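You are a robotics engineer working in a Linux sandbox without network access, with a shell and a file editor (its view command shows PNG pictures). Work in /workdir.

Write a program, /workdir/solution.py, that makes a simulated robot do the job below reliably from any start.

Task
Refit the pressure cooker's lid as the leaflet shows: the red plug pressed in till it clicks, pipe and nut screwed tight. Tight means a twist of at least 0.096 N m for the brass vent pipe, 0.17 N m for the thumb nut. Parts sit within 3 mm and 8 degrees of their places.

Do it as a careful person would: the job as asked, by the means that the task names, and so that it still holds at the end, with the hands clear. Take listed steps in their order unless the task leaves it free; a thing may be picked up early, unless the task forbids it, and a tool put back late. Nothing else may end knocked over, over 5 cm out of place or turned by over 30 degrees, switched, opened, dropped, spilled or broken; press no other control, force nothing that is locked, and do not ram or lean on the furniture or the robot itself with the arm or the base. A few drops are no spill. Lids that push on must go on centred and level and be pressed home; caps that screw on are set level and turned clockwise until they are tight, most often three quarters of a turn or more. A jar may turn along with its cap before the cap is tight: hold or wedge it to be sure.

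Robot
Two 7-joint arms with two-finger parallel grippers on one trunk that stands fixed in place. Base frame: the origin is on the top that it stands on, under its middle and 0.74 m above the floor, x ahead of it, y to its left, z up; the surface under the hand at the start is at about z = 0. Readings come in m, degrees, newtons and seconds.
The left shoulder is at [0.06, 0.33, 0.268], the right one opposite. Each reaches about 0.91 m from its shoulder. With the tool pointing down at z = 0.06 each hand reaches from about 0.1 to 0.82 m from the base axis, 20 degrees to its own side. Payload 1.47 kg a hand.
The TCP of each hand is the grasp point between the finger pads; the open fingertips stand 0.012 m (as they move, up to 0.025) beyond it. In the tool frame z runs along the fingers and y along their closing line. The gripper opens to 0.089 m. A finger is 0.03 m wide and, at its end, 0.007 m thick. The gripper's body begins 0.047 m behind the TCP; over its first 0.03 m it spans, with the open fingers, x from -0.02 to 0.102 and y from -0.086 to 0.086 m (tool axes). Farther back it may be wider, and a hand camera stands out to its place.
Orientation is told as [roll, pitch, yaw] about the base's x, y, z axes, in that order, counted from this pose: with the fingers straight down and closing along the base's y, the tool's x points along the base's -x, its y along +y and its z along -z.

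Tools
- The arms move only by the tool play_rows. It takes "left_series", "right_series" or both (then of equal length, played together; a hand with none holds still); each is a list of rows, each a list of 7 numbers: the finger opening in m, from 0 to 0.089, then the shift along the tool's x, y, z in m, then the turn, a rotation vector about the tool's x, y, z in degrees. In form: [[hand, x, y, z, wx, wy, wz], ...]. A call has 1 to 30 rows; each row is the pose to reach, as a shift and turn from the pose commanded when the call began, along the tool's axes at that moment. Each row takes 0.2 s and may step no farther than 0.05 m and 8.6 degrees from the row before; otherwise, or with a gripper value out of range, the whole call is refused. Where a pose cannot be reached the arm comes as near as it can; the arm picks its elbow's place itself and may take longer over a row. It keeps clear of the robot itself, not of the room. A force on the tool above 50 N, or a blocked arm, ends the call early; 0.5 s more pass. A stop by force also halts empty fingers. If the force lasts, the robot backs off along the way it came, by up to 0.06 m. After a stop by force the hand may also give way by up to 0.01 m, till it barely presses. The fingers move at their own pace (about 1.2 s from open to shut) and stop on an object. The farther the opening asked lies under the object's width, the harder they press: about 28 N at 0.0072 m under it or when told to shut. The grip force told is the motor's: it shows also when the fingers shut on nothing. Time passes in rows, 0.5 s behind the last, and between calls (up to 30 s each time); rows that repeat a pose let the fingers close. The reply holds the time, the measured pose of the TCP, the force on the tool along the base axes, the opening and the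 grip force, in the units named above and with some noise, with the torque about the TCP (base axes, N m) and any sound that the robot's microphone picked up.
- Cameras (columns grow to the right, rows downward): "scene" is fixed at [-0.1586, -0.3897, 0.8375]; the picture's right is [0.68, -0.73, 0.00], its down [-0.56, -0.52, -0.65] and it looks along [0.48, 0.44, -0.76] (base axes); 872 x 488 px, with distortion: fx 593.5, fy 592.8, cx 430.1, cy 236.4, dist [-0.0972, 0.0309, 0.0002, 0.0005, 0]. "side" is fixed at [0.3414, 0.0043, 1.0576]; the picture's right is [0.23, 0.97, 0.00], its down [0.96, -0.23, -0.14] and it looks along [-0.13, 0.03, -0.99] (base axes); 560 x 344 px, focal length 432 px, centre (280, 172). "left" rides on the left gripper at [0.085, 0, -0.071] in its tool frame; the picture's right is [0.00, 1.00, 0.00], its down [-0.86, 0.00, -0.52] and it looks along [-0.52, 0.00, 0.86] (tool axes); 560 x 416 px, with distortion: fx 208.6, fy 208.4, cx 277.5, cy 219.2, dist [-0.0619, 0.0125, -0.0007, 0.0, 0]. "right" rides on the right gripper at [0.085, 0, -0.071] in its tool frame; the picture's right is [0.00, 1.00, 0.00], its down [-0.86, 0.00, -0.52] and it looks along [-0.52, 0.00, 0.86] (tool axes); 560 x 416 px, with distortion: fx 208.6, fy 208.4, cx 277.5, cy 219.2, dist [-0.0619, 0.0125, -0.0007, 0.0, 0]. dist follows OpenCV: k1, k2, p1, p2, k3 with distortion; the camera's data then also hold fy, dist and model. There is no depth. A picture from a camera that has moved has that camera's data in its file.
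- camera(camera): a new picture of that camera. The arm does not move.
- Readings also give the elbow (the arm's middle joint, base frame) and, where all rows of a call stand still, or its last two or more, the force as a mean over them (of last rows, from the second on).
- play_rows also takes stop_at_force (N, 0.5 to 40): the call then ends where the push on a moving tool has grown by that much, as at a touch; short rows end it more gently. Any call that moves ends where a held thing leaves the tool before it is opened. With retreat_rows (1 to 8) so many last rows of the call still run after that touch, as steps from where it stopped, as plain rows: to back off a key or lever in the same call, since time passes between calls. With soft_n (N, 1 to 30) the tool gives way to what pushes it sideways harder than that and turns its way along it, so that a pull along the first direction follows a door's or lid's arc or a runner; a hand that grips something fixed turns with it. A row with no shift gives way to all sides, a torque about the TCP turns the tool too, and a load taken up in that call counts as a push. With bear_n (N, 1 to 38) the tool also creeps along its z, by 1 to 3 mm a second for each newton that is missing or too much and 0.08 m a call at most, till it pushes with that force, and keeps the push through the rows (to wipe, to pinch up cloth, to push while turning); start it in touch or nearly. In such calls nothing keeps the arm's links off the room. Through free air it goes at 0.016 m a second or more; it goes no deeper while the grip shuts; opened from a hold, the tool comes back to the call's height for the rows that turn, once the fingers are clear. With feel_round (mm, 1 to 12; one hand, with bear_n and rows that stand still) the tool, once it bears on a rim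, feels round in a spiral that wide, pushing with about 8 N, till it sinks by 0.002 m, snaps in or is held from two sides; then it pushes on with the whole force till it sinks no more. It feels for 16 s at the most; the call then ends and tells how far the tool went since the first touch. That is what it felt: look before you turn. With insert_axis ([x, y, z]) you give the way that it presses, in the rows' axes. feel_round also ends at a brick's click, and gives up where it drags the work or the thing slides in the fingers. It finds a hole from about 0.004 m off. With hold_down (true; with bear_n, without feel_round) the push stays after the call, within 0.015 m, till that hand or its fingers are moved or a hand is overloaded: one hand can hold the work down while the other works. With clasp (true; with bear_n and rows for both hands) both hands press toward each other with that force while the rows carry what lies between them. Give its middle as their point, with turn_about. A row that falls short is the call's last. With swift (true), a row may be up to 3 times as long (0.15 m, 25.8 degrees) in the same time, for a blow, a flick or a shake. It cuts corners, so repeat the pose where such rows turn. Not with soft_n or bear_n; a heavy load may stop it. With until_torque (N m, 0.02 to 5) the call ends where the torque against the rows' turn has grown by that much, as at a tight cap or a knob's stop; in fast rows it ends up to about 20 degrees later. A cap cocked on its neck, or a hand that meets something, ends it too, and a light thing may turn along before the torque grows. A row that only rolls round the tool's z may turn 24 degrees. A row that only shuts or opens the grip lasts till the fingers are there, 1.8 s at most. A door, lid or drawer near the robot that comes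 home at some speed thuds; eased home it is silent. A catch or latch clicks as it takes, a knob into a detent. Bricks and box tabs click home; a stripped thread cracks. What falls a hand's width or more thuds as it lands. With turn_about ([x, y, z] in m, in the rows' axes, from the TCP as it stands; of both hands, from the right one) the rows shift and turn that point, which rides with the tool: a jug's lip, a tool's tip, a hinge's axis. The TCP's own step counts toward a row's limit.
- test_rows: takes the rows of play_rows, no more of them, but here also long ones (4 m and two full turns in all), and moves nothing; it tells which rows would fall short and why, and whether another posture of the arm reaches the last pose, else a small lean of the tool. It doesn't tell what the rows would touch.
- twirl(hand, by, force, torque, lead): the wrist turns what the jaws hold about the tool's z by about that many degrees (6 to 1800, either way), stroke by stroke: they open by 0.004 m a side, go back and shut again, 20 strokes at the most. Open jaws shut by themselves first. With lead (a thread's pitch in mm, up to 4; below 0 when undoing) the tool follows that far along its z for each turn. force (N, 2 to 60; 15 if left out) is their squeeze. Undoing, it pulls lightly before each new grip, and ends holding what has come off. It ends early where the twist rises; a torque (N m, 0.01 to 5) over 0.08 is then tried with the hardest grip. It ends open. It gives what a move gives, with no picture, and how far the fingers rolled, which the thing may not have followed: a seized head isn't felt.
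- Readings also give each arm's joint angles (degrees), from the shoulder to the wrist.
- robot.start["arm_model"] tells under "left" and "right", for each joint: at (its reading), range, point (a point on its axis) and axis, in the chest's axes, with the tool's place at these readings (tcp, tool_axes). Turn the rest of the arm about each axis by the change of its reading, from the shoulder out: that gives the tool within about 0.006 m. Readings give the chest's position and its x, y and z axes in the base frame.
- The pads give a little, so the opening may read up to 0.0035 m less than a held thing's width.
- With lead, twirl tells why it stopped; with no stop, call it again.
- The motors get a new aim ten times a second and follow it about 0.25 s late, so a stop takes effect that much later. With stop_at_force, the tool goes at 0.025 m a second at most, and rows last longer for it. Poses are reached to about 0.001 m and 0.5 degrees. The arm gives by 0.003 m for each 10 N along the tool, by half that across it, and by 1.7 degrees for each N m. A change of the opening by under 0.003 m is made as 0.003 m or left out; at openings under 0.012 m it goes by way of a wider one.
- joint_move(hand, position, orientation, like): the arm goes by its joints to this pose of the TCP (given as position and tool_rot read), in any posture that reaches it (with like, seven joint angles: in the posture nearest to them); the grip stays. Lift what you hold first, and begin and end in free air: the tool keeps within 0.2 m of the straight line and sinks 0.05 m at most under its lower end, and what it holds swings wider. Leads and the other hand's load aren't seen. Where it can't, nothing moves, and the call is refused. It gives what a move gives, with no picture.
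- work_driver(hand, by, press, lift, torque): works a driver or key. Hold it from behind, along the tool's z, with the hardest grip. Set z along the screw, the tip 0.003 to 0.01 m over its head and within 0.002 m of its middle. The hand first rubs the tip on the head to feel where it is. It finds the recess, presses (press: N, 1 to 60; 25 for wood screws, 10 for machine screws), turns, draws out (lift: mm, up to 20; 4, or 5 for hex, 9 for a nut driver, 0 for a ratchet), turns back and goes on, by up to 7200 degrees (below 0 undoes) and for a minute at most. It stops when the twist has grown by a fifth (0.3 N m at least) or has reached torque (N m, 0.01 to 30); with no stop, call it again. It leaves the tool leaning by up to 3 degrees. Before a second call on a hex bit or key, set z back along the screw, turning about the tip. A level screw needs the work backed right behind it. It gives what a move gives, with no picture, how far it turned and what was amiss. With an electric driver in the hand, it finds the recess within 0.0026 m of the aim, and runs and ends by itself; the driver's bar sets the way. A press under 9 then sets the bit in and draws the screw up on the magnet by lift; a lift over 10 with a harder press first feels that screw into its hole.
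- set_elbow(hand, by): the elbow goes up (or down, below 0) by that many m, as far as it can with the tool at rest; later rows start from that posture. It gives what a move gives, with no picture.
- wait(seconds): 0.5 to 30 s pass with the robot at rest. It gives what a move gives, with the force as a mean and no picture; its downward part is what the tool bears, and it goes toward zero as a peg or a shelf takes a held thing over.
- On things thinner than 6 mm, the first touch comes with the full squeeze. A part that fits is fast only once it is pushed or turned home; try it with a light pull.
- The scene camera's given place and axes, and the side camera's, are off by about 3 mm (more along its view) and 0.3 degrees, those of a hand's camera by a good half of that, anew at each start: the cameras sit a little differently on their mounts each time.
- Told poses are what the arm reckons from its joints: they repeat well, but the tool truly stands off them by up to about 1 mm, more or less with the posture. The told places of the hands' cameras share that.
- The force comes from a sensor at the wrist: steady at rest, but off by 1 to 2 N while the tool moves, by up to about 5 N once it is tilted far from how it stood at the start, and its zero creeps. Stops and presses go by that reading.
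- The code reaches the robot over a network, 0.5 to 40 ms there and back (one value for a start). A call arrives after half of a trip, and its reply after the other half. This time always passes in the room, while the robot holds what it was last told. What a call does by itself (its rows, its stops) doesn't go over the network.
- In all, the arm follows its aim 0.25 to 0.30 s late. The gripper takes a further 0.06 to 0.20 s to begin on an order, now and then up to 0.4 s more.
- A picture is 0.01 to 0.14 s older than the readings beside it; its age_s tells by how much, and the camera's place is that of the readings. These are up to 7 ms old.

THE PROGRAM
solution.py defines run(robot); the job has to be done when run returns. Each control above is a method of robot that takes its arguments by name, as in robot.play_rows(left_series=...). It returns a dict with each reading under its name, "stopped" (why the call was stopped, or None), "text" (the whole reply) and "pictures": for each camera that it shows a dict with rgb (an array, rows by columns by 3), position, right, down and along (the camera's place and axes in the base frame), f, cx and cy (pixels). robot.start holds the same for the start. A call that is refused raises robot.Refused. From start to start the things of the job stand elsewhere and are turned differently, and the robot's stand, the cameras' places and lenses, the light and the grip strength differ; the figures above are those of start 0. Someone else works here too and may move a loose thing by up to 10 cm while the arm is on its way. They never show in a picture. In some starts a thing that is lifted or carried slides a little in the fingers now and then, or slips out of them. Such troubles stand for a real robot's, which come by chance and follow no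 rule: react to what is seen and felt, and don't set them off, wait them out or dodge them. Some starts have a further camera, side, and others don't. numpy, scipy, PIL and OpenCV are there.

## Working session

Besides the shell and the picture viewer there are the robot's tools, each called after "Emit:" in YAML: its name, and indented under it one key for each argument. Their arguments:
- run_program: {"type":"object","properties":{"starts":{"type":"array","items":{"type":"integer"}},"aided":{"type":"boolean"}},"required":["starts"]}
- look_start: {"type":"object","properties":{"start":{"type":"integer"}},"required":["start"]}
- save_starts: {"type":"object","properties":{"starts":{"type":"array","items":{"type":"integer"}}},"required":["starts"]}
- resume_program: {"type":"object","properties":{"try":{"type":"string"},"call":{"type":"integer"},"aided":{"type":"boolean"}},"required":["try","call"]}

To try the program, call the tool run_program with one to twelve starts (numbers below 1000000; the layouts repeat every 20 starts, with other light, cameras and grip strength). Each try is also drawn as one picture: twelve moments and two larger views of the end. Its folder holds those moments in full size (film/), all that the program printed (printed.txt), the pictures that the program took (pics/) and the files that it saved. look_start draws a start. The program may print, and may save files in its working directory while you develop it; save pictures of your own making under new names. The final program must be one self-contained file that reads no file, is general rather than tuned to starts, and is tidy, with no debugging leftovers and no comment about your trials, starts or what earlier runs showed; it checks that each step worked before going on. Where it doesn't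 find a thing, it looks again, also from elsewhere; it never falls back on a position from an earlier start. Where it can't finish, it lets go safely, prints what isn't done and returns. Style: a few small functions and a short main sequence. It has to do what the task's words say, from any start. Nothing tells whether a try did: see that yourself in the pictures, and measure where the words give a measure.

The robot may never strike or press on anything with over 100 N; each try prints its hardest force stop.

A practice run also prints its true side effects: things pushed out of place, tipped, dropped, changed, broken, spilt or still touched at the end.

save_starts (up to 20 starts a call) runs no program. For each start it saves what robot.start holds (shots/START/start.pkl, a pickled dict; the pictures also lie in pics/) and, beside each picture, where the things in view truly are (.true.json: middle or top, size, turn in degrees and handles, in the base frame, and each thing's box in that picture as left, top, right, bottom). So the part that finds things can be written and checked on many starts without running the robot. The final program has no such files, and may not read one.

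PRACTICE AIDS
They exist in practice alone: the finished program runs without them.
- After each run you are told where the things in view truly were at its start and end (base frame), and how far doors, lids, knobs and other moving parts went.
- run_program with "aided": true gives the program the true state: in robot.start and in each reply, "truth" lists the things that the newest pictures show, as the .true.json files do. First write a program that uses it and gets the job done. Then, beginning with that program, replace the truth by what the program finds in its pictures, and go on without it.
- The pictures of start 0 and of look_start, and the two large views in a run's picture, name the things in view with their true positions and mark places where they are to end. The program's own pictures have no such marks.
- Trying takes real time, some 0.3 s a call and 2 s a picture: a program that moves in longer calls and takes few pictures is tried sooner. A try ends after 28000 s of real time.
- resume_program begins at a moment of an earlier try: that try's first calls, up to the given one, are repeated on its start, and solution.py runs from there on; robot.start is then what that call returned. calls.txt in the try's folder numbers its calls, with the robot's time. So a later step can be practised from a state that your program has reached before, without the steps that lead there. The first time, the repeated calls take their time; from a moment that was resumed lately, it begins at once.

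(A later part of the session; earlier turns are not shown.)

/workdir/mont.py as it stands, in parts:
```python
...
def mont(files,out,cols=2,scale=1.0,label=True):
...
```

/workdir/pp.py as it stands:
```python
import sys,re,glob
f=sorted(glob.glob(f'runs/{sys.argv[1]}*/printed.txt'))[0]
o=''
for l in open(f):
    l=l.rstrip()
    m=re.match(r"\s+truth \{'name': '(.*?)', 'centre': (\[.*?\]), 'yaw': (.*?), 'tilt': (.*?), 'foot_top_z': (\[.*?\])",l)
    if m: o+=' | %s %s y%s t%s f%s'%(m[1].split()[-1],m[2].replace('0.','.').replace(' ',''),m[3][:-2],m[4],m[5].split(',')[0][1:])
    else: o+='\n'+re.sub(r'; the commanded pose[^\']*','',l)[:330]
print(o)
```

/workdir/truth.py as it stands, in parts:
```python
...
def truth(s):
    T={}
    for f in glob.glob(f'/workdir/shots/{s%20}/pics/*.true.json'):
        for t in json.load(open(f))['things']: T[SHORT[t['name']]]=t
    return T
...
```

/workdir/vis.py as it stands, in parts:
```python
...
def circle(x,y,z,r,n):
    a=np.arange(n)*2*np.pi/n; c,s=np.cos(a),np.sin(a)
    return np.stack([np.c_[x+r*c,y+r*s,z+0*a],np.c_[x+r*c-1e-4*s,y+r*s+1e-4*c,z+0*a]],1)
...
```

```bash
cd /workdir && cat p1.py
```

```text
"""Refit the pressure cooker's lid: plug, pin, vent pipe, weight, handle and thumb nut.

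Lengths are in metres and angles in degrees. A pose, of a hand or of a thing,
is [x, y, z, yaw, pitch] in the base frame.
"""
from collections import namedtuple
from itertools import islice, product

import cv2
import numpy as np
from scipy import ndimage, optimize
from scipy.spatial.transform import Rotation


class Setback(Exception):
    """A step did not work out; it may be tried again after a new look."""


# ---------------------------------------------------------------- geometry

def axes(pose):
    return Rotation.from_euler('yz', [pose[4], pose[3]], degrees=True).as_matrix()


def placed(points, pose):
    """Points given in a pose's own frame, in the base frame."""
    return np.asarray(points) @ axes(pose).T + pose[:3]


def shifted(pose, offset):
    """The pose moved along its own axes."""
    return np.r_[placed(offset, pose), pose[3:]]


def raised(pose, by):
    return pose + np.array([0, 0, by, 0, 0])


def wrap(angle):
    return (angle + 180) % 360 - 180


def steps(start, end, reach=0.04, turn=7.5):
    """Poses on the straight way from start to end, a row apart."""
    way = end - start
    count = int(max(np.linalg.norm(way[:3]) / reach, np.hypot(*way[3:]) / turn)) + 1
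    return list(np.linspace(start, end, count + 1)[1:])


# -------------------------------------------------------------------- hands

TOOL = np.array([-1, 1, -1])    # the tool's axes in those of a hand's pose
TIP = 0.025                     # fingertips beyond the TCP
PARK = (0.3, 0.62, 0.35)
PARK_JOINTS = [-50, -20, 0, 117, 0, 83, 0]


class Hand:
    def __init__(self, robot, name):
        self.robot, self.name = robot, name
        self.side = 1 if name == 'left' else -1
        start = robot.start
        self.base = np.add(start['arm_model'][name]['point'][0], start['chest position'])[:2]
        self.mount = None       # correction of the camera's place, once measured
        self.load = None        # points of the held part in the hand's frame
        self.sounds = ''
        self.read(start)
        self.gap = min(self.width, 0.089)

    def bearing(self, point):
        return np.degrees(np.arctan2(point[1] - self.base[1], point[0] - self.base[0]))

    def wound(self, pose, near=0):
        """The pose with the yaw that the wrist reaches nearest to this much off its middle."""
        middle = self.bearing(pose) + 180 + near
        return np.r_[pose[:3], middle + wrap(pose[3] - middle), pose[4]]

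    def twist(self, pose):
        return pose[3] - self.bearing(pose) - 180

    def read(self, reply, expected=None):
        """Take in a reply. The commanded pose is tracked, as single readings scatter about it."""
        value = lambda key: np.array(reply[f'{self.name}_{key}'], float)
        position, angles = value('position'), value('tool_rot')
        turn = Rotation.from_euler('xyz', angles, degrees=True)
        self.pose = self.wound(np.r_[position, angles[2], angles[1]],
                               self.side * value('joint angles')[6])
        self.width, self.force, self.moment = value('finger_gap'), value('wrist_force'), value('moment')
        self.sounds += str(reply.get('heard') or '')
        self.aim = position, turn
        if expected is not None and np.linalg.norm(position - expected[:3]) < 0.004:
            meant = Rotation.from_matrix(axes(expected))
            self.aim = (expected[:3] + 0.35 * (position - expected[:3]),
                        meant * Rotation.from_rotvec(0.35 * (meant.inv() * turn).as_rotvec()))
        return reply['stopped'] if 'stopped' in reply else None

    def series(self, poses):
        position, back = self.aim[0], self.aim[1].inv()
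        rows, last = [], np.zeros(3)
        for pose in poses:
            turn = (back * Rotation.from_matrix(axes(pose))).as_rotvec(degrees=True)
            other_way = turn * (1 - 360 / max(np.linalg.norm(turn), 1))
            last = min(turn, other_way, key=lambda t: np.linalg.norm(t - last))
            rows.append([self.gap, *TOOL * back.apply(pose[:3] - position), *TOOL * last])
        return {f'{self.name}_series': np.array(rows).tolist()}

    def can_follow(self, poses):
        """Whether the arm reaches all along the way, clear of the robot itself."""
        sparse = poses[::-len(poses) // 30][::-1]
        try:
            return 'every row is in reach' in self.robot.test_rows(**self.series(sparse))['text']
        except self.robot.Refused:
            return False

    def follow(self, poses, **options):
        """Play the poses; returns why the arm stopped early, if it did."""
        for first in range(0, len(poses), 20):
            chunk = poses[first:first + 20]
            reply = self.robot.play_rows(**self.series(chunk), **options)
            stop = self.read(reply, None if reply['stopped'] else chunk[-1])
            if stop:
                return stop

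    def move(self, *legs):
        """Go through free air, leg by leg."""
        for leg in legs:
            stop = self.follow(leg)
            if stop or np.linalg.norm(self.pose[:3] - leg[-1][:3]) > 0.01:
                raise Setback(f'the {self.name} hand did not get through: {stop}')

    def go(self, pose):
        self.move(steps(self.pose, pose))

    def settle(self, pose):
        """Go to a pose and correct what the joints leave over."""
        for _ in range(3):
            self.move(steps(self.pose, pose) + [pose])
            if np.linalg.norm(self.pose[:2] - pose[:2]) < 0.0004:
                break

    def feel(self, pose, force=3):
        """Go slowly toward a pose; true if something was touched on the way."""
        return bool(self.follow(steps(self.pose, pose, 0.004), stop_at_force=force))

    def roll(self, turns, **options):
        """Rows on the spot, turned clockwise by these angles."""
        rows = [[self.gap, 0, 0, 0, 0, 0, float(turn)] for turn in turns]
        return self.read(self.robot.play_rows(**{f'{self.name}_series': rows}, **options))

    def grip(self, gap):
        self.gap = float(gap)
        self.roll([0])

    def swing(self, start, end):
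        """Poses from start to end on an arc about the arm's own base."""
        polar = lambda p: np.r_[np.linalg.norm(p[:2] - self.base), np.radians(self.bearing(p)), p[2:]]
        count = len(steps(start, end, 0.028))
        return [np.r_[self.base + p[0] * np.array([np.cos(p[1]), np.sin(p[1])]), p[2:]]
                for p in np.linspace(polar(start), polar(end), count + 1)[1:]]

    def parking(self):
        place = np.multiply(PARK, [1, self.side, 1])
        return np.r_[place, self.bearing(place) + 180, 0]

    def straighten(self):
        """Give the parked arm its plain posture again."""
        place = self.parking()
        try:
            self.read(self.robot.joint_move(hand=self.name, position=place[:3].tolist(), like=PARK_JOINTS,
                                            orientation=[0, 0, float(wrap(place[3]))]))
        except self.robot.Refused:
            pass

    def picture(self):
        self.read(self.robot.wait(seconds=0.5), np.r_[self.aim[0], self.pose[3:]])
        return self.robot.camera(camera=self.name)['pictures'][self.name]
```

```bash
cd /workdir && cat p2.py
```

```text
def box(x, y, z, spacing=0.013):
    """Points that fill a box, given by its ranges."""
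    ticks = [np.linspace(a, b, int(abs(b - a) / spacing) + 2) for a, b in (x, y, z)]
    return np.array(list(product(*ticks)))


def finger_boxes(gap):
    """Pads and links of both fingers, in the hand's frame (x away from its camera, z up)."""
    g = gap / 2
    one = [box((-0.015, 0.015), (g, g + 0.007), (-TIP, -0.012)),
           box((-0.016, 0.016), (g, g + 0.014), (-0.012, 0.012)),
           box((-0.019, 0.019), (g, g + 0.027), (0.012, 0.035)),
           box((-0.022, 0.022), (0.6 * g, g + 0.044), (0.035, 0.075), 0.02)]
    return one + [points * [1, -1, 1] for points in one]


HAND_BODY = np.concatenate([box((-0.042, 0.042), (-0.066, 0.066), (0.075, 0.17), 0.025),
                            box((-0.108, -0.04), (-0.018, 0.018), (0.062, 0.11), 0.02),
                            box((0.04, 0.06), (-0.024, 0.024), (0.082, 0.13), 0.025),
                            box((-0.05, 0.05), (-0.05, 0.05), (0.17, 0.31), 0.035)])


# ------------------------------------------------------------------- things

def ring(x, y, z, radius, count):
    """A level circle as edge pieces: each a point and one a little farther along."""
    angle = np.linspace(0, 2 * np.pi, count, endpoint=False)[:, None] + [0, 0.01]
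    return np.stack([x + radius * np.cos(angle), y + radius * np.sin(angle), z + 0 * angle], -1)


def polyline(corners, z, spacing=0.003):
    """A level line through these corners, as edge pieces."""
    pieces = []
    for a, b in zip(corners, corners[1:]):
        a, b = np.r_[a, z], np.r_[b, z]
        share = np.linspace(0, 1, int(np.linalg.norm(b - a) / spacing) + 3)[1:-1, None] + [0, 0.001]
        pieces.append(a + share[..., None] * (b - a))
    return np.concatenate(pieces)


def barrel_edges(radius, low, high, eye):
    """The edges of a cylinder about z that show to an eye."""
    near, far = (high, low) if eye[2] > (low + high) / 2 else (low, high)
    facing = np.arctan2(eye[1], eye[0])
    limb = np.arccos(min(radius / np.hypot(*eye[:2]), 0.99))
    at = lambda a, z: np.stack(np.broadcast_arrays(radius * np.cos(a), radius * np.sin(a), z), -1)
    heights = np.linspace(low, high, 7)[1:-1, None] + [0, 0.0001]
    return np.concatenate([ring(0, 0, near, radius, 28),
                           at(facing + np.linspace(-limb, limb, 10)[:, None] + [0, 0.01], far),
                           at(facing - limb, heights), at(facing + limb, heights)])


class Shape:
    """A thing's form about its own middle.

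    barrels: (radius, from, to, shows its colour), with heights from the foot.
    glossy: only the upper side shows the colour; the rest mirrors the table.
    """

    def __init__(self, colour, height, barrels=(), glossy=False, outline=None, edges=None):
        self.colour, self.height, self.glossy = colour, height, glossy
        foot = np.array([0, 0, height / 2])
        self.barrels = [(r, a - foot[2], b - foot[2]) for r, a, b, shows in barrels if shows]
        self.solids = [(np.r_[ring(0, 0, a, r, 16), ring(0, 0, b, r, 16)][:, 0] - foot, shows)
                       for r, a, b, shows in barrels]
        if outline is not None:
            prism = np.concatenate([polyline(outline, z, 0.01)[:, 0] for z in (0, height)])
            self.solids.append((prism - foot, True))
        self.marks = None if edges is None else np.concatenate(edges) - foot
        self.points = np.concatenate([points for points, _ in self.solids])
        self.size = np.ptp(self.points, axis=0).max()
        self.radius = self.points[:, 1].max()

    def rest(self, pitch):
        """Height of the middle over what it stands or lies on."""
        return self.radius if pitch == 90 else self.height / 2

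    def edges(self, pose, eye):
        if self.marks is not None:
            return placed(self.marks, pose)
        eye = (eye - pose[:3]) @ axes(pose)
        return placed(np.concatenate([barrel_edges(*barrel, eye) for barrel in self.barrels]), pose)


LID_TOP = 0.0265
PLATE = [(0.0345, -0.0135), (0.088, -0.0135), (0.088, 0.0135), (0.0345, 0.0135), (0.0345, -0.0135)]
HALF_HANDLE = [(-0.0815, 0.014), (-0.0285, 0.014), (0.066, 0.0165), (0.076, 0.0135), (0.0815, 0.006)]
HANDLE = HALF_HANDLE + [(x, -y) for x, y in HALF_HANDLE[::-1]] + HALF_HANDLE[:1]
SHAPES = {
    'lid': Shape('grey', LID_TOP, [(0.09, 0, 0.012, True), (0.074, 0.012, LID_TOP, True)], True, edges=[
        ring(0, 0, 0.012, 0.09, 90), ring(0, 0, LID_TOP, 0.074, 90), polyline(PLATE, 0.03),
        ring(-0.036, -0.03, 0.036, 0.011, 24), ring(-0.036, 0.03, 0.036, 0.008, 24)]),
    'plug': Shape('red', 0.019, [(0.005, 0, 0.008, True), (0.009, 0.008, 0.0178, True)]),
    'pin': Shape('gold', 0.021, [(0.003, 0, 0.009, False), (0.0065, 0.009, 0.0205, True)]),
    'pipe': Shape('gold', 0.037, [(0.004, 0, 0.0095, True), (0.0093, 0.0095, 0.0205, True),
                                  (0.003, 0.0205, 0.037, True)]),
    'handle': Shape('dull', 0.016, glossy=True, outline=HANDLE, edges=[
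        polyline(HANDLE, 0.016), ring(-0.0705, 0, 0.016, 0.0037, 20), ring(-0.0435, 0, 0.016, 0.0037, 20)]),
    'weight': Shape('black', 0.032, [(0.013, 0, 0.015, False), (0.0143, 0.015, 0.0276, True),
                                     (0.0108, 0.0276, 0.032, True)], True),
    'nut': Shape('bright', 0.014, [(0.0125, 0, 0.014, True), (0.0037, 0.0139, 0.014, True)], True),
}


# ------------------------------------------------------------------- vision

def ramp(value, zero, one):
    return np.clip((value - zero) / (one - zero), 0, 1).astype(np.float32)


def colour_masks(rgb):
    """How much each pixel shows each colour, judged against the blue table."""
    light = np.log(cv2.GaussianBlur(rgb.astype(np.float32), (0, 0), 0.6) + 6)
    blue = light[..., 2] - light[..., 0]
    table = np.median(light[blue > np.percentile(blue, 88) - 0.15], axis=0)
    red, green, blue = np.moveaxis(light - table, 2, 0)
    warm, reddish = ramp(red - blue, 0.55, 0.85), ramp(red - green, 0.7, 0.95)
    bare = ramp(red - blue, 0.3, 0.15)
    grey = (1 - bare) * (1 - warm)
    return {'table': bare, 'grey': grey, 'red': reddish,
            'gold': warm * (1 - reddish) * ramp(green - blue, 0.2, 0.8),
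            'dull': grey * ramp(green, 0.4, 0.15), 'bright': grey * ramp(green, -0.35, -0.05),
            'black': np.maximum(grey * ramp(green, -0.05, -0.35), ramp(green, -0.7, -1) * (1 - warm))}


class View:
    """A picture from a hand's camera."""

    def __init__(self, picture, pose, gap, mount=None):
        self.picture = picture
        self.mounted(np.zeros(6) if mount is None else mount)
        self.image = cv2.GaussianBlur(np.sqrt(picture['rgb'].astype(np.float32)), (0, 0), 0.6)
        self.open = np.ones(self.image.shape[:2], np.float32)
        self.open[int(0.88 * len(self.open)):] = 0
        for points in finger_boxes(gap):
            self.hide(placed(points, pose))
        self.masks = colour_masks(picture['rgb'])

    def mounted(self, mount):
        """Correct the camera's told place by a shift and a turn along its own axes."""
        u, _, v = np.linalg.svd(np.transpose([self.picture[k] for k in ('right', 'down', 'along')]))
        self.eye = self.picture['position'] + u @ v @ mount[:3]
        self.axes = u @ v @ Rotation.from_rotvec(mount[3:]).as_matrix()

    def hide(self, points):
        hull = cv2.convexHull(self.pixels(points).round().astype(np.int32))
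        cv2.fillConvexPoly(self.open, hull, 0)
        cv2.polylines(self.open, [hull], True, 0, 3)

    def pixels(self, points):
        lens = self.picture
        k1, k2, p1, p2, k3 = lens.get('dist', np.zeros(5))
        seen = (points - self.eye) @ self.axes
        x, y = np.moveaxis(np.clip(seen[..., :2] / np.maximum(seen[..., 2:], 1e-3), -2.5, 2.5), -1, 0)
        r = x * x + y * y
        scale = 1 + r * (k1 + r * (k2 + r * k3))
        return np.stack([lens['cx'] + lens['f'] * (x * scale + 2 * p1 * x * y + p2 * (r + 2 * x * x)),
                         lens['cy'] + lens.get('fy', lens['f']) * (y * scale + p1 * (r + 2 * y * y)
                                                                   + 2 * p2 * x * y)], -1)

    def sample(self, colour, points):
        """The colour's share at these points, and whether they are in sight."""
        where = self.pixels(points).astype(np.float32)
        in_sight = cv2.remap(self.open, where, None, cv2.INTER_LINEAR)
        return cv2.remap(self.masks[colour], where, None, cv2.INTER_LINEAR) * in_sight, in_sight

    def edges(self, pieces, reach):
        """For each edge piece: its normal, where the picture's edge lies along it, and how clear it is."""
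        ends = self.pixels(pieces)
        normal = (ends[:, 1] - ends[:, 0])[:, ::-1] * [1, -1]
        normal /= np.linalg.norm(normal, axis=1)[:, None] + 1e-12
        across = np.arange(-reach - 1, reach + 1.1, 0.25)
        where = (ends[:, :1] + across[:, None] * normal[:, None]).astype(np.float32)
        profile = cv2.remap(self.image, where, None, cv2.INTER_CUBIC, borderMode=cv2.BORDER_REPLICATE)
        step = np.linalg.norm(profile[:, 4:] - profile[:, :-4], axis=2)
        before, here, after, across = step[:, :-2], step[:, 1:-1], step[:, 2:], across[3:-3]
        peaks = here * (here >= before) * (here > after)
        best = np.arange(len(ends)), np.argmax(peaks * np.exp(-(across / reach) ** 2), axis=1)
        fine = (before - after)[best] / ((before + after - 2 * here)[best] - 1e-6)
        offset = across[best[1]] + np.clip(fine / 8, -0.25, 0.25)
        in_sight = cv2.remap(self.open, where, None, cv2.INTER_NEAREST).min(axis=1)
        return normal, np.sum(normal * ends[:, 0], axis=1) + offset, np.minimum(peaks[best] / 0.6, 1) * in_sight


def level_grid(xs, ys, z):
    return np.stack(np.broadcast_arrays(xs[:, None], ys, z), -1)


def stencil(shape, pose, view, cell, size=64):
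    """Weights that favour the colour inside the thing's outline and none around it."""
    inside, whole = np.zeros((2, size, size), np.uint8)
    for points, shows in shape.solids:
        points = placed(points, pose)
        rays = points - view.eye
        flat = ((view.eye + rays * (pose[2] - view.eye[2]) / rays[:, 2:] - pose[:3]) / cell)[:, 1::-1]
        flat = (16 * (flat + size // 2)).astype(np.int32)
        cv2.fillConvexPoly(whole, cv2.convexHull(flat), 255, cv2.LINE_AA, 4)
        if shows:
            upper = points[:, 2] > points[:, 2].mean() - (0.0001 if shape.glossy else 1)
            cv2.fillConvexPoly(inside, cv2.convexHull(flat[upper]), 255, cv2.LINE_AA, 4)
    inside = cv2.erode(inside, np.ones((2, 2))) // 2 + cv2.erode(inside, np.ones((2, 2)), anchor=(0, 0)) // 2
    around = cv2.dilate(whole, cv2.getStructuringElement(cv2.MORPH_ELLIPSE, (9, 9))) - whole
    return (inside / max(inside.sum(), 1) - around / max(around.sum(), 1)).astype(np.float32)


def attitudes(name):
    """The ways (yaw, pitch) in which a thing may rest."""
    if name == 'lid':
        return [(0, 0)]
    if name == 'handle':
        return [(yaw, 0) for yaw in range(0, 180, 5)]
    return [(0, 0)] + [(0, 180)] * (name in ('plug', 'pin')) + [(yaw, 90) for yaw in range(0, 360, 15)]


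def match(name, views, spot, floor, ways=None):
    """The score (up to 1) and pose of the best fit of a thing's outline near a spot."""
    shape = SHAPES[name]
    cell = (1.15 * shape.size + 0.05) / 64
    span = np.arange(-44, 44) * cell
    sees = lambda view: view.sample('table', np.array([[[*spot, floor + 0.01]]]))[1][0, 0] > 0.5
    views = sorted(filter(sees, views), key=lambda view: np.linalg.norm(view.eye[:2] - spot))[:4]
    best, patches = (0, None), {}
    for yaw, pitch in (ways or attitudes(name)) if views else []:
        pose = np.r_[spot, floor + shape.rest(pitch), yaw, pitch]
        if pitch not in patches:
            grid = level_grid(spot[0] + span, spot[1] + span, pose[2])
            patches[pitch] = [view.sample(shape.colour, grid)[0] for view in views]
        scores = np.mean([cv2.matchTemplate(patch, stencil(shape, pose, view, cell), cv2.TM_CCORR)
                          for patch, view in zip(patches[pitch], views)], axis=0)
        score = scores.max() - 0.03 * (pitch != 0)
        if score > best[0]:
            pose[:2] += (np.array(np.unravel_index(scores.argmax(), scores.shape)) - 12) * cell
            best = score, pose
    return best


def fit_edges(views, edges_for, start, reaches=(7, 4, 2.5, 1.5, 1.2), prior=lambda x: []):
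    """Fit parameters so that edges_for(parameters, view) lie on the pictures' edges."""
    x = np.array(start, float)
    for reach in reaches:
        found = [view.edges(edges_for(x, view), reach) for view in views]

        def misses(x):
            return np.concatenate([weight * (np.sum(normal * view.pixels(edges_for(x, view)[:, 0]), 1) - at)
                                   for view, (normal, at, weight) in zip(views, found)] + [prior(x)])
        x = optimize.least_squares(misses, x, loss='cauchy', f_scale=reach / 4, x_scale='jac', max_nfev=6).x
    return x


def agreement(shape, pose, views):
    """The share of a thing's edges that the pictures show where the pose has them."""
    shares = []
    for view in views:
        pieces = shape.edges(pose, view.eye)
        normal, at, weight = view.edges(pieces, 2)
        miss = np.sum(normal * view.pixels(pieces[:, 0]), axis=1) - at
        shares.append(np.mean(weight * np.exp(-miss ** 2)))
    return np.mean(shares)


def refine(name, views, pose):
    """The pose fitted to the pictures' edges; for lid and handle also the way they point."""
    shape = SHAPES[name]
    turns = name in ('lid', 'handle') or pose[4] == 90
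    posed = lambda x: np.array([x[0], x[1], pose[2], x[2] if turns else pose[3], pose[4]])
    fit = lambda x: posed(fit_edges(views, lambda x, view: shape.edges(posed(x), view.eye), x[[0, 1, 3]]))
    quality = lambda guess: agreement(shape, guess, views)
    turned = lambda guess, by: guess + [0, 0, 0, by, 0]
    if name == 'lid':
        centred = fit(pose)
        return fit(max((turned(centred, by) for by in np.arange(0, 360, 1.5)), key=quality))
    if name == 'handle':
        return max(fit(pose), fit(turned(pose, 180)), key=quality)
    return fit(pose)


def measure_mount(views, lid):
    """How the camera truly sits on the hand, from views of the lid from several sides."""
    def edges_for(x, view):
        view.mounted(x[3:])
        return SHAPES['lid'].edges(np.array([x[0], x[1], lid[2], x[2], 0]), view.eye)
    x = fit_edges(views, edges_for, np.r_[lid[[0, 1, 3]], np.zeros(6)], (8, 5, 3, 2, 1.5, 1.2),
                  lambda x: 100 * x[6:])
    for view in views:
        view.mounted(x[3:])
    return x[3:], np.array([x[0], x[1], lid[2], x[2], 0])
```

```bash
cd /workdir && cat truth.py && cat t10.py && cat e14.py && cat mont.py && ls runs shots | head -60
```

```text
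import json,glob,pickle,numpy as np
SHORT={'small cooker lid':'lid','yellow pressure pin':'pin','valve weight':'weight','black lid handle':'handle','red safety plug':'plug','brass vent pipe':'pipe','thumb nut':'nut','leaflet':'leaflet','valve board':'board'}
def truth(s):
    T={}
    for f in glob.glob(f'/workdir/shots/{s%20}/pics/*.true.json'):
        for t in json.load(open(f))['things']: T[SHORT[t['name']]]=t
    return T
def start(s): return pickle.load(open(f'/workdir/shots/{s}/start.pkl','rb'))
exec(open('p1.py').read()+open('p2.py').read())
import pickle,time,sys
from truth import truth
from mont import mont
np.set_printoptions(precision=4,suppress=True)
for s in (1,6):
    S=pickle.load(open(f'runs/019_start{s}/survey.pkl','rb')); T=truth(s)
    t=time.time(); V=[View(p,pose,w) for _,p,pose,w in S]; print(time.time()-t)
    for n in SHAPES:
        if n not in T: continue
        t=time.time(); sc,p=match(n,V,np.array(T[n]['centre'][:2])+.004,0); t1=time.time()-t
        vs=sorted(V,key=lambda v:-agreement(SHAPES[n],p,[v]))[:3]
        q=refine(n,vs,p)
        print(s,n,round(sc,2),p,q,T[n]['centre'],T[n]['yaw'],'%.2f %.2f'%(t1,time.time()-t),{m:round(float(match(m,V,p[:2],0)[0]),2) for m in SHAPES if m!=n})
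o=[(v.picture['rgb'][:,:,::-1]*(.4+.6*v.open[...,None])+60*(1-v.open[...,None])*[0,0,1]).astype(np.uint8) for v in V[:2]]
mont(o,'v/a.png',2)
import pickle,time
def run(robot):
    hands=[Hand(robot,n) for n in('left','right')]
    for h in hands:
        print(h.name,h.base,h.pose,h.twist(h.pose))
        h.move(h.swing(h.pose,np.r_[.27,.22*h.side,.3,h.pose[3:]]))
    out=[]
    for h in hands:
        hub=np.array([.27,.22*h.side,.26]); t0=np.sign(h.twist(h.pose))
        for t in (135,45,-45,-135):
            h.go(np.r_[hub,h.bearing(hub)+180+t*t0,0]); out.append((h.name,h.picture(),h.pose,h.width))
        t=time.time(); path=h.swing(h.pose,h.parking()); print(h.can_follow(path),time.time()-t)
        path=h.swing(h.pose,np.r_[hub,h.bearing(hub)+180+135*t0,0]); print(h.can_follow(path),time.time()-t)
        path=h.swing(h.pose,np.r_[hub,h.bearing(hub)+180+220*t0,0]); print(h.can_follow(path),time.time()-t)
        h.move(h.swing(h.pose,h.parking())); print(h.robot.wait(seconds=.5)[h.name+'_joint angles']); h.straighten(); print(h.robot.wait(seconds=.5)[h.name+'_joint angles'],h.pose)
    hands[0].grip(0); r=robot.wait(seconds=.5); hands[1].grip(0); r=robot.wait(seconds=.5); print('grip',r['left_gripper_force'],r['right_gripper_force'])
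    pickle.dump(out,open('survey.pkl','wb'))
import sys,cv2,numpy as np
def mont(files,out,cols=2,scale=1.0,label=True):
    ims=[cv2.imread(f) if isinstance(f,str) else f for f in files]
    ims=[cv2.resize(i,None,fx=scale,fy=scale,interpolation=cv2.INTER_AREA if scale<1 else cv2.INTER_CUBIC) for i in ims]
    h=max(i.shape[0] for i in ims); w=max(i.shape[1] for i in ims)
    rows=(len(ims)+cols-1)//cols
    M=np.zeros((rows*h,cols*w,3),np.uint8)
    for k,i in enumerate(ims):
        if label and isinstance(files[k],str): cv2.putText(i,files[k][-34:],(3,12),0,0.4,(0,255,255),1)
        M[k//cols*h:k//cols*h+i.shape[0],k%cols*w:k%cols*w+i.shape[1]]=i
    cv2.imwrite(out,M)
if __name__=='__main__':
    mont(sys.argv[4:],sys.argv[1],int(sys.argv[2]),float(sys.argv[3]))
runs:
002_start1
003_start0
004_start0
005_start0
006_start0
007_start0
007_start16
007_start5
007_start9
008_start0
009_start0
010_start0
011_start0
012_start0
013_start0
014_start0
015_start0
016_start0
017_start0
018_start0
019_start1
019_start6

shots:
0
1
10
11
12
13
14
15
16
17
18
19
2
3
4
5
6
7
8
9
```

View /workdir/start0/pics/000_scene.png

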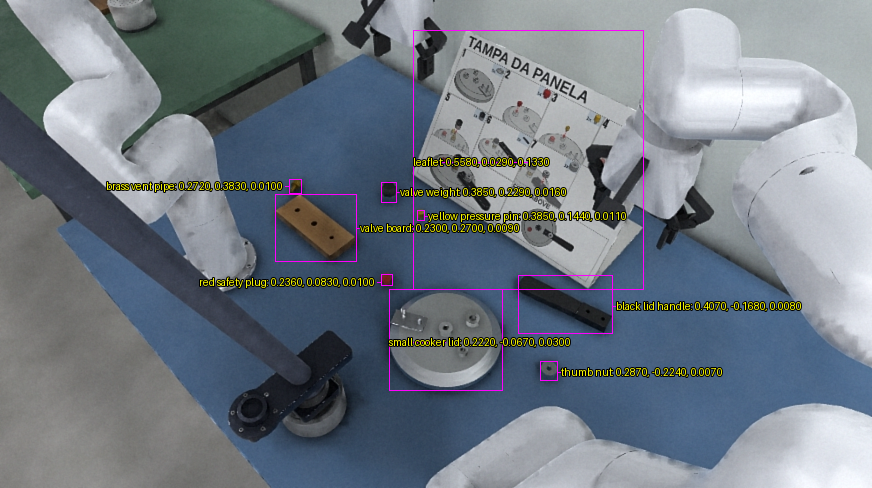

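```bash
cd /workdir && python3 -c "
from truth import *
import numpy as np
for s in range(20):
    t=truth(s)
    print(s, type(t))
    print(t)
    break
"
```

```text
0 <class 'dict'>
{'lid': {'name': 'small cooker lid', 'centre': [0.222, -0.067, 0.03], 'size': [0.183, 0.18, 0.06], 'yaw': 116.0, 'tilt': 0, 'foot_top_z': [0.0, 0.06], 'box': [2, -3, 150, 89]}, 'pin': {'name': 'yellow pressure pin', 'centre': [0.385, 0.144, 0.011], 'size': [0.013, 0.013, 0.021], 'yaw': 44.0, 'tilt': 0, 'foot_top_z': [0.0, 0.021], 'box': [236, 129, 244, 139]}, 'weight': {'name': 'valve weight', 'centre': [0.385, 0.229, 0.016], 'size': [0.03, 0.03, 0.032], 'yaw': -109.0, 'tilt': 0, 'foot_top_z': [0.0, 0.032], 'box': [282, 123, 301, 145]}, 'handle': {'name': 'black lid handle', 'centre': [0.407, -0.168, 0.008], 'size': [0.163, 0.034, 0.016], 'yaw': 101.0, 'tilt': 0, 'foot_top_z': [0.0, 0.016], 'box': [27, 130, 115, 166]}, 'plug': {'name': 'red safety plug', 'centre': [0.236, 0.083, 0.01], 'size': [0.018, 0.018, 0.019], 'yaw': 117.0, 'tilt': 0, 'foot_top_z': [0.0, 0.019], 'box': [179, 9, 196, 29]}, 'pipe': {'name': 'brass vent pipe', 'centre': [0.272, 0.383, 0.01], 'size': [0.019, 0.019, 0.037], 'yaw': -157.0, 'tilt': 90, 'foot_top_z': [0.0, 0.019], 'box': [391, 38, 407, 69]}, 'nut': {'name': 'thumb nut', 'centre': [0.287, -0.224, 0.007], 'size': [0.025, 0.025, 0.014], 'yaw': 157.0, 'tilt': 0, 'foot_top_z': [0.0, 0.014], 'box': [-17, 57, 15, 80]}, 'leaflet': {'name': 'leaflet', 'centre': [0.558, 0.029, 0.133], 'size': [0.42, 0.193, 0.265], 'yaw': -90.0, 'tilt': 0, 'foot_top_z': [0.0, 0.265], 'box': [-21, 175, 306, 369]}, 'board': {'name': 'valve board', 'centre': [0.23, 0.27, 0.009], 'size': [0.16, 0.06, 0.018], 'yaw': -90.0, 'tilt': 0, 'foot_top_z': [0.0, 0.018], 'box': [265, -5, 390, 45]}}
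```

```bash
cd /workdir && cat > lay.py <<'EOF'
from truth import *
import cv2
from mont import mont
def draw(s,sc=420):
    T=truth(s); W=int(1.3*sc); H=int(.8*sc)
    im=np.full((H,W,3),255,np.uint8)
    P=lambda x,y:(int((.65-y)*sc),int((.7-x)*sc))
    def rect(c,yaw,l,w,col):
        a=np.radians(yaw);u=np.array([np.cos(a),np.sin(a)]);v=np.array([-u[1],u[0]])
        pts=np.array([P(*(c+u*i*l/2+v*j*w/2)) for i,j in((1,1),(1,-1),(-1,-1),(-1,1))]);cv2.polylines(im,[pts],True,col,1)
    for b in((0,0,.05),(.06,.33,.065),(.06,-.33,.065)): cv2.circle(im,P(*b[:2]),int(b[2]*sc),(120,120,120),-1)
    col=dict(plug=(0,0,255),pin=(0,200,230),pipe=(0,120,200),weight=(0,0,0),nut=(150,150,0))
    for n,t in T.items():
        c=np.array(t['centre'][:2])
        if n=='lid':
            cv2.circle(im,P(*c),int(.09*sc),(90,90,90),1); a=np.radians(t['yaw']); rect(c+.1135*np.array([np.cos(a),np.sin(a)]),t['yaw'],.163,.03,(0,200,0))
        elif n in('handle','board','leaflet'): rect(c,t['yaw'],*t['size'][:2],(0,0,0) if n!='board' else (0,100,160))
        else: cv2.circle(im,P(*c),5,col[n],-1); 
    cv2.putText(im,str(s),(5,20),0,.7,(0,0,0),2)
    return im
if __name__=='__main__':
    mont([draw(s,300) for s in range(20)],'v/a.png',4)
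    for s in range(20):
        T=truth(s); print(s,' '.join('%s(%.2f,%.2f%s)'%(n[:3],*T[n]['centre'][:2],'' if T[n]['tilt']==0 else ' t%d'%T[n]['tilt']) for n in('lid','plug','pin','pipe','weight','handle','nut') if n in T))
EOF
python3 lay.py
```

```text
0 lid(0.22,-0.07) plu(0.24,0.08) pin(0.39,0.14) pip(0.27,0.38 t90) wei(0.39,0.23) han(0.41,-0.17) nut(0.29,-0.22)
1 lid(0.28,0.04) plu(0.24,0.24) pin(0.23,0.51) pip(0.30,0.30 t90) wei(0.09,0.02) han(0.34,-0.27) nut(0.15,-0.13)
2 lid(0.22,-0.01) plu(0.39,0.09) pin(0.46,0.17) pip(0.47,0.09 t90) wei(0.15,0.24) han(0.23,-0.21) nut(0.18,-0.39)
3 lid(0.26,-0.09) plu(0.38,0.09) pin(0.05,-0.10) pip(0.12,0.09 t90) wei(0.31,0.09) han(0.21,-0.37) nut(0.37,-0.37)
4 lid(0.39,-0.11) plu(0.17,-0.03) pin(0.20,-0.09) pip(0.22,0.18 t90) wei(0.30,0.32) han(0.45,-0.40) nut(0.34,-0.28)
5 lid(0.34,0.08) plu(0.29,0.41) pin(0.07,0.12) pip(0.16,0.28 t90) wei(0.18,0.09) han(0.23,-0.15) nut(0.40,-0.13)
6 lid(0.17,-0.12) plu(0.31,-0.04) pin(0.46,0.07) pip(0.28,0.35 t90) wei(0.13,0.03) han(0.37,-0.18) nut(0.41,-0.06)
7 lid(0.17,-0.02) plu(0.41,0.20) pin(0.32,-0.08) pip(0.17,0.17 t90) wei(0.37,-0.05) han(0.51,-0.22) nut(0.36,-0.17)
8 lid(0.38,-0.10) plu(0.44,0.09) pin(0.35,0.05) pip(0.43,0.17 t90) wei(0.23,0.35) han(0.06,-0.11) nut(0.45,-0.27)
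9 lid(0.28,0.05) plu(0.14,0.19) pin(0.17,0.02) pip(0.26,0.39 t90) wei(0.43,0.08) han(0.27,-0.21) nut(0.25,-0.32)
10 lid(0.42,0.07) plu(0.28,0.11) pin(0.42,0.24) pip(0.41,0.36 t90) wei(0.18,0.30) han(0.39,-0.15) nut(0.46,-0.14)
11 lid(0.32,0.03) plu(0.32,0.16) pin(0.16,0.35) pip(0.11,0.13 t90) wei(0.32,0.26) han(0.16,-0.14) nut(0.37,-0.15)
12 lid(0.25,0.08) plu(0.30,0.27) pin(0.34,0.21) pip(0.24,0.34 t90) wei(0.28,0.22) han(0.13,-0.11) nut(0.25,-0.06)
13 lid(0.23,-0.12) plu(0.11,0.13) pin(0.27,0.06) pip(0.29,0.17 t90) wei(0.31,0.28) han(-0.01,-0.19) nut(0.37,-0.10)
14 lid(0.39,0.03) plu(0.22,0.05) pin(0.24,0.09) pip(0.45,0.19 t90) wei(0.17,0.05) han(0.35,-0.30) nut(0.33,-0.20)
15 lid(0.26,-0.14) plu(0.16,0.21) pin(0.35,0.23) pip(0.19,0.30 t90) wei(0.19,0.06) han(0.34,-0.42) nut(0.49,-0.39)
16 lid(0.27,-0.02) plu(0.24,-0.16) pin(0.44,0.01) pip(0.17,0.13 t90) wei(0.32,0.31) han(0.27,-0.26) nut(0.41,-0.15)
17 lid(0.33,0.09) plu(0.34,0.22) pin(0.36,0.40) pip(0.19,0.40 t90) wei(0.48,0.14) han(0.24,-0.18) nut(0.38,-0.12)
18 lid(0.40,0.12) plu(0.18,0.27) pin(0.11,0.25) pip(0.21,0.14 t90) wei(0.38,0.33) han(0.39,-0.24) nut(0.22,0.01)
19 lid(0.35,0.02) plu(0.37,0.34) pin(0.18,-0.06) pip(0.20,0.14 t90) wei(0.38,0.18) han(0.29,-0.20) nut(0.38,-0.29)
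```

View /workdir/v/a.png

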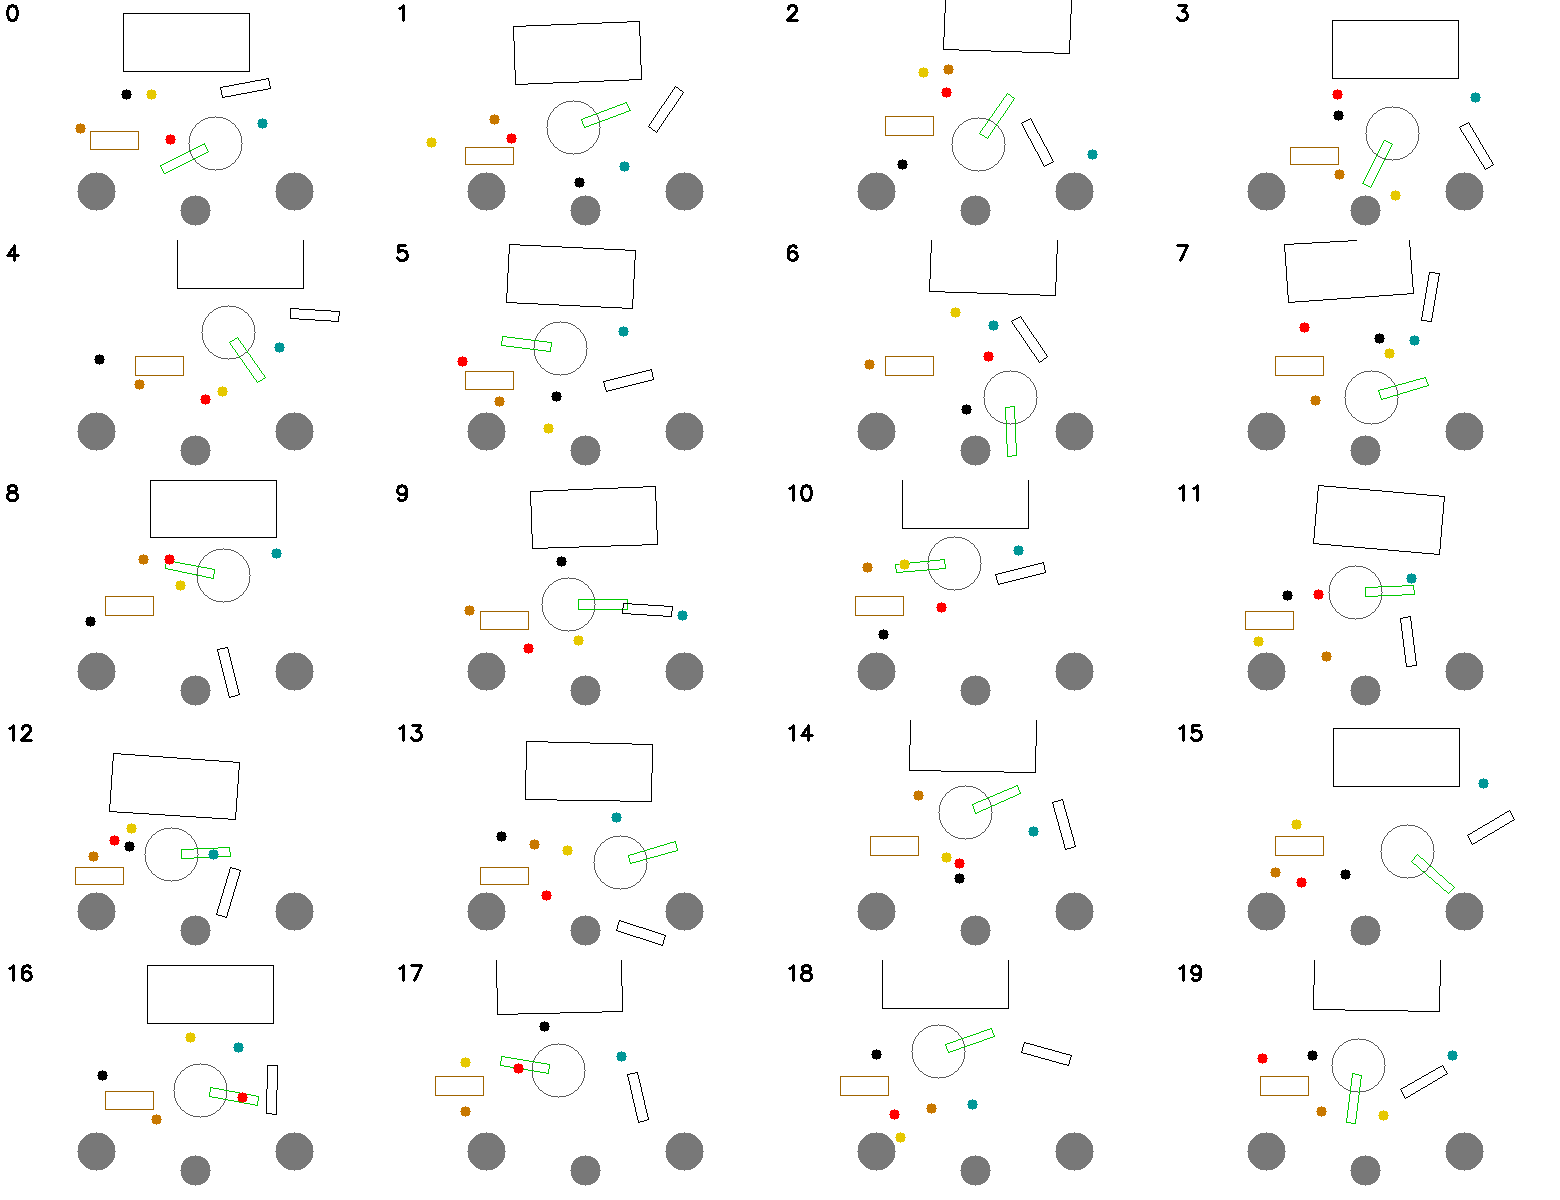

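```bash
cd /workdir && cat e12.py e13.py | cut -c1-260; python3 pp.py 018 | cut -c1-200 | tail -32
```

```text
def run(robot):
    L=Arm(robot,'right',0)
    c=L.p[:2].copy()
    for i in range(10):
        z=max(L.p[2],.0775)
        L.grip(.035); L.go([*c,z,15,0]); L.grip(0)
        L.still(3,bear_n=8); L.show('bear'); m0=L.M[2]
        r=L.play([[L.gap,0,0,0,0,0,12*(j+1)] for j in range(20)],bear_n=8,until_torque=.15); L.pose[3]=15-(15-L.pose[3])%360; L.show('turn'); tr(L.cam(),'nut','cooker','handle')
        if r['stopped']:
            L.grip(.035); L.go([*c,.077,0,0]); L.grip(0); L.still(3,bear_n=8)
            for k in range(14):
                L.play([[L.gap,0,0,0,0,0,3]]*3,bear_n=10); L.show('more');tr(L.cam(),'nut','cooker','handle')
            break
    L.grip(.04); L.up(.14); tr(L.cam(),'nut','cooker','handle'); L.go([.3,-.1,.14,-100,0],hold=2); L.cam(); L.go([.2,-.0,.14,-180,0],hold=2); L.cam()
def run(robot):
    L=Arm(robot,'right',-180)
    c=np.array([.189,.0008])
    L.go([*c,.14,-100,0])
    for bear,T,rate in ((15,.2,3),(15,.25,3),(15,.3,3),(15,.35,3),(20,.3,3),(20,.4,6),(20,.5,12),(10,.25,1.5),(15,.25,1.5)):
        L.grip(.035); L.go([*c,.0765,-60,0]); L.grip(0)
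        L.still(4,bear_n=bear); L.show('bear')
        r=L.play([[L.gap,0,0,0,0,0,rate*(j+1)] for j in range(12)],bear_n=bear,until_torque=T); L.show('turn %g %g %g'%(bear,T,rate)); tr(L.cam(),'nut','cooker')
        c=L.p[:2].copy()
    for k in range(2):
        L.grip(.035); L.go([*c,.0765,-120,0]); L.grip(0); L.still(4,bear_n=15)
        for j in range(4):
            L.play([[L.gap,0,0,0,0,0,-2*(j+1)] for j in range(2)],bear_n=15); L.show('back');tr(L.cam(),'nut','cooker')

bear t 534.8 [189.8   3.7  75.8] [0.0, 0.3, -59.9] F [-1.3 -1.6 14.2] M [-0.13  0.03 -0.01] gap 0.025 27.9
turn 15 0.2 3 t 537.3 [189.5   3.   71.6] [-0.1, 0.3, -79.1] F [-1.2 -1.   0.6] M [-0.2  -0.17 -0.14] gap 0.0246 28.1 {'stopped': 'stopped in row 8 (right hand): the torque grew by the amount asked'} 
bear t 542.1 [190.    4.6  76.6] [0.0, 0.3, -60.1] F [-3.6 -3.5 14.4] M [-0.22  0.04  0.  ] gap 0.025 27.8
turn 15 0.25 3 t 545.0 [189.6   4.8  72.4] [0.0, 0.2, -79.3] F [-1.5 -1.1  0.3] M [-0.07 -0.02 -0.17] gap 0.0246 27.8 {'stopped': 'stopped in row 8 (right hand): the torque grew by the amount asked'} 
bear t 549.9 [190.    6.4  76. ] [0.2, 0.3, -59.8] F [-3.5 -3.6 13.7] M [-0.19  0.03  0.  ] gap 0.025 28.1
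turn 15 0.3 3 t 552.5 [190.2   7.2  71.8] [0.3, 0.3, -80.5] F [-1.1 -1.4  0.8] M [-0.11 -0.09 -0.08] gap 0.0246 28.2 {'stopped': 'stopped in row 8 (right hand): the torque grew by the amount asked'} |
bear t 557.3 [190.5   8.9  76.2] [0.4, -0.2, -59.8] F [-3.4 -3.3 13.6] M [-0.22  0.09 -0.01] gap 0.025 27.7
turn 15 0.35 3 t 560.6 [191.7   9.6  71.4] [0.2, 0.3, -85.4] F [-1.  -0.6  0.5] M [-0.14 -0.07 -0.06] gap 0.0246 27.7 {'stopped': 'stopped in row 10 (right hand): the torque grew by the amount asked'}
bear t 565.5 [192.6  12.6  74.2] [0.5, 0.1, -59.7] F [-2.4 -3.5 17.6] M [-0.26  0.03  0.06] gap 0.025 27.8
turn 20 0.3 3 t 567.5 [193.2  12.   71.2] [-0.1, 0.1, -75.1] F [-0.7 -1.5  0.9] M [-0.06  0.08 -0.14] gap 0.025 27.8 {'stopped': 'stopped in row 6 (right hand): the torque grew by the amount asked'} |
bear t 572.4 [194.8  15.4  74.9] [0.4, 0.2, -59.8] F [-0.9 -2.4 18. ] M [-0.28  0.03  0.15] gap 0.0246 28.0
turn 20 0.4 6 t 576.1 [197.3  16.9  71.6] [0.0, 0.6, -131.3] F [ 3.4 -0.7 19.2] M [-0.28  0.06  0.32] gap 0.0242 27.3 | lid [.203,-.056,.03] y97 t0 f0.0 | nut [.194,.013,.053] y-147 t0 f0.046
bear t 583.1 [194.4  14.3  71.3] [-0.1, 0.1, -60.4] F [-3.3 -4.5 18.8] M [-0.07 -0.03 -0.04] gap 0.025 27.7
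turn 20 0.5 12 t 588.1 [196.4  15.8  71.4] [0.0, -0.1, 156.1] F [ 0.5 -3.1 19.6] M [-0.17 -0.03  0.36] gap 0.0242 27.7 | lid [.137,-.028,.03] y42 t0 f0.0 | nut [.188,.019,.053] y141 t0 f0.046
bear t 597.1 [193.6  13.4  71.5] [-0.1, -0.1, -60.7] F [-2.2 -4.5 11.5] M [ 0.02 -0.16 -0.05] gap 0.025 27.9
turn 10 0.25 1.5 t 599.5 [193.9  14.9  71.4] [0.0, 0.0, -68.5] F [-0.2  0.   0.9] M [-0.1  -0.07 -0.17] gap 0.0246 27.6 {'stopped': 'stopped in row 7 (right hand): the torque grew by the amount asked'
bear t 604.0 [194.3  16.3  75.4] [0.1, -0.1, -59.8] F [-3.9 -3.  13.8] M [-0.3   0.01 -0.11] gap 0.025 28.0
turn 15 0.25 1.5 t 607.0 [195.4  17.2  72.6] [0.3, -0.2, -72.6] F [-0.9 -0.5  0.2] M [-0.06 -0.08 -0.13] gap 0.0246 28.0 {'stopped': 'stopped in row 10 (right hand): the torque grew by the amount aske
back t 613.7 [195.8  19.   74.4] [0.0, 0.0, -116.1] F [-2.7 -1.8 11.3] M [-0.18  0.09 -0.19] gap 0.025 27.6 | lid [.155,-.046,.03] y58 t0 f0.0 | nut [.193,.013,.053] y157 t0 f0.046
back t 614.7 [195.5  19.4  73.4] [-0.1, 0.0, -111.9] F [-3.  -2.3 13.4] M [-0.21  0.12 -0.13] gap 0.025 27.9 | lid [.155,-.046,.03] y58 t0 f0.0 | nut [.193,.013,.053] y157 t0 f0.046
back t 615.7 [195.1  20.   72.7] [-0.2, 0.2, -107.9] F [-3.3  0.9 11.9] M [-0.14  0.05 -0.11] gap 0.025 28.1 | lid [.155,-.046,.03] y58 t0 f0.0 | nut [.193,.013,.053] y157 t0 f0.046
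back t 616.7 [194.6  20.4  71.5] [0.1, 0.3, -103.7] F [-5.4  0.2 13.2] M [-0.16  0.14 -0.03] gap 0.0246 27.9 | lid [.155,-.046,.03] y58 t0 f0.0 | nut [.193,.013,.053] y157 t0 f0.046
back t 623.0 [197.8  16.8  71.1] [-0.2, 0.1, -117.0] F [-2.5 -0.8 14.6] M [-0.15 -0.04 -0.28] gap 0.025 28.0 | lid [.16,-.047,.03] y59 t0 f0.0 | nut [.196,.013,.053] y159 t0 f0.046
back t 624.0 [198.1  17.1  71.1] [-0.2, 0.1, -113.0] F [-1.8 -0.5 14.2] M [-0.14 -0.02 -0.23] gap 0.025 28.1 | lid [.162,-.048,.03] y61 t0 f0.0 | nut [.196,.013,.053] y163 t0 f0.046
back t 625.0 [198.3  17.7  71.3] [-0.2, 0.2, -108.8] F [-2.3 -1.3 16.6] M [-0.2  -0.06 -0.26] gap 0.025 27.5 | lid [.165,-.049,.03] y63 t0 f0.0 | nut [.197,.013,.053] y167 t0 f0.046
back t 625.9 [198.3  17.8  71.4] [-0.1, 0.1, -105.1] F [-0.7  0.1 15.3] M [-0.09  0.02 -0.4 ] gap 0.025 28.2 | lid [.169,-.051,.03] y66 t0 f0.0 | nut [.197,.013,.053] y170 t0 f0.046
```

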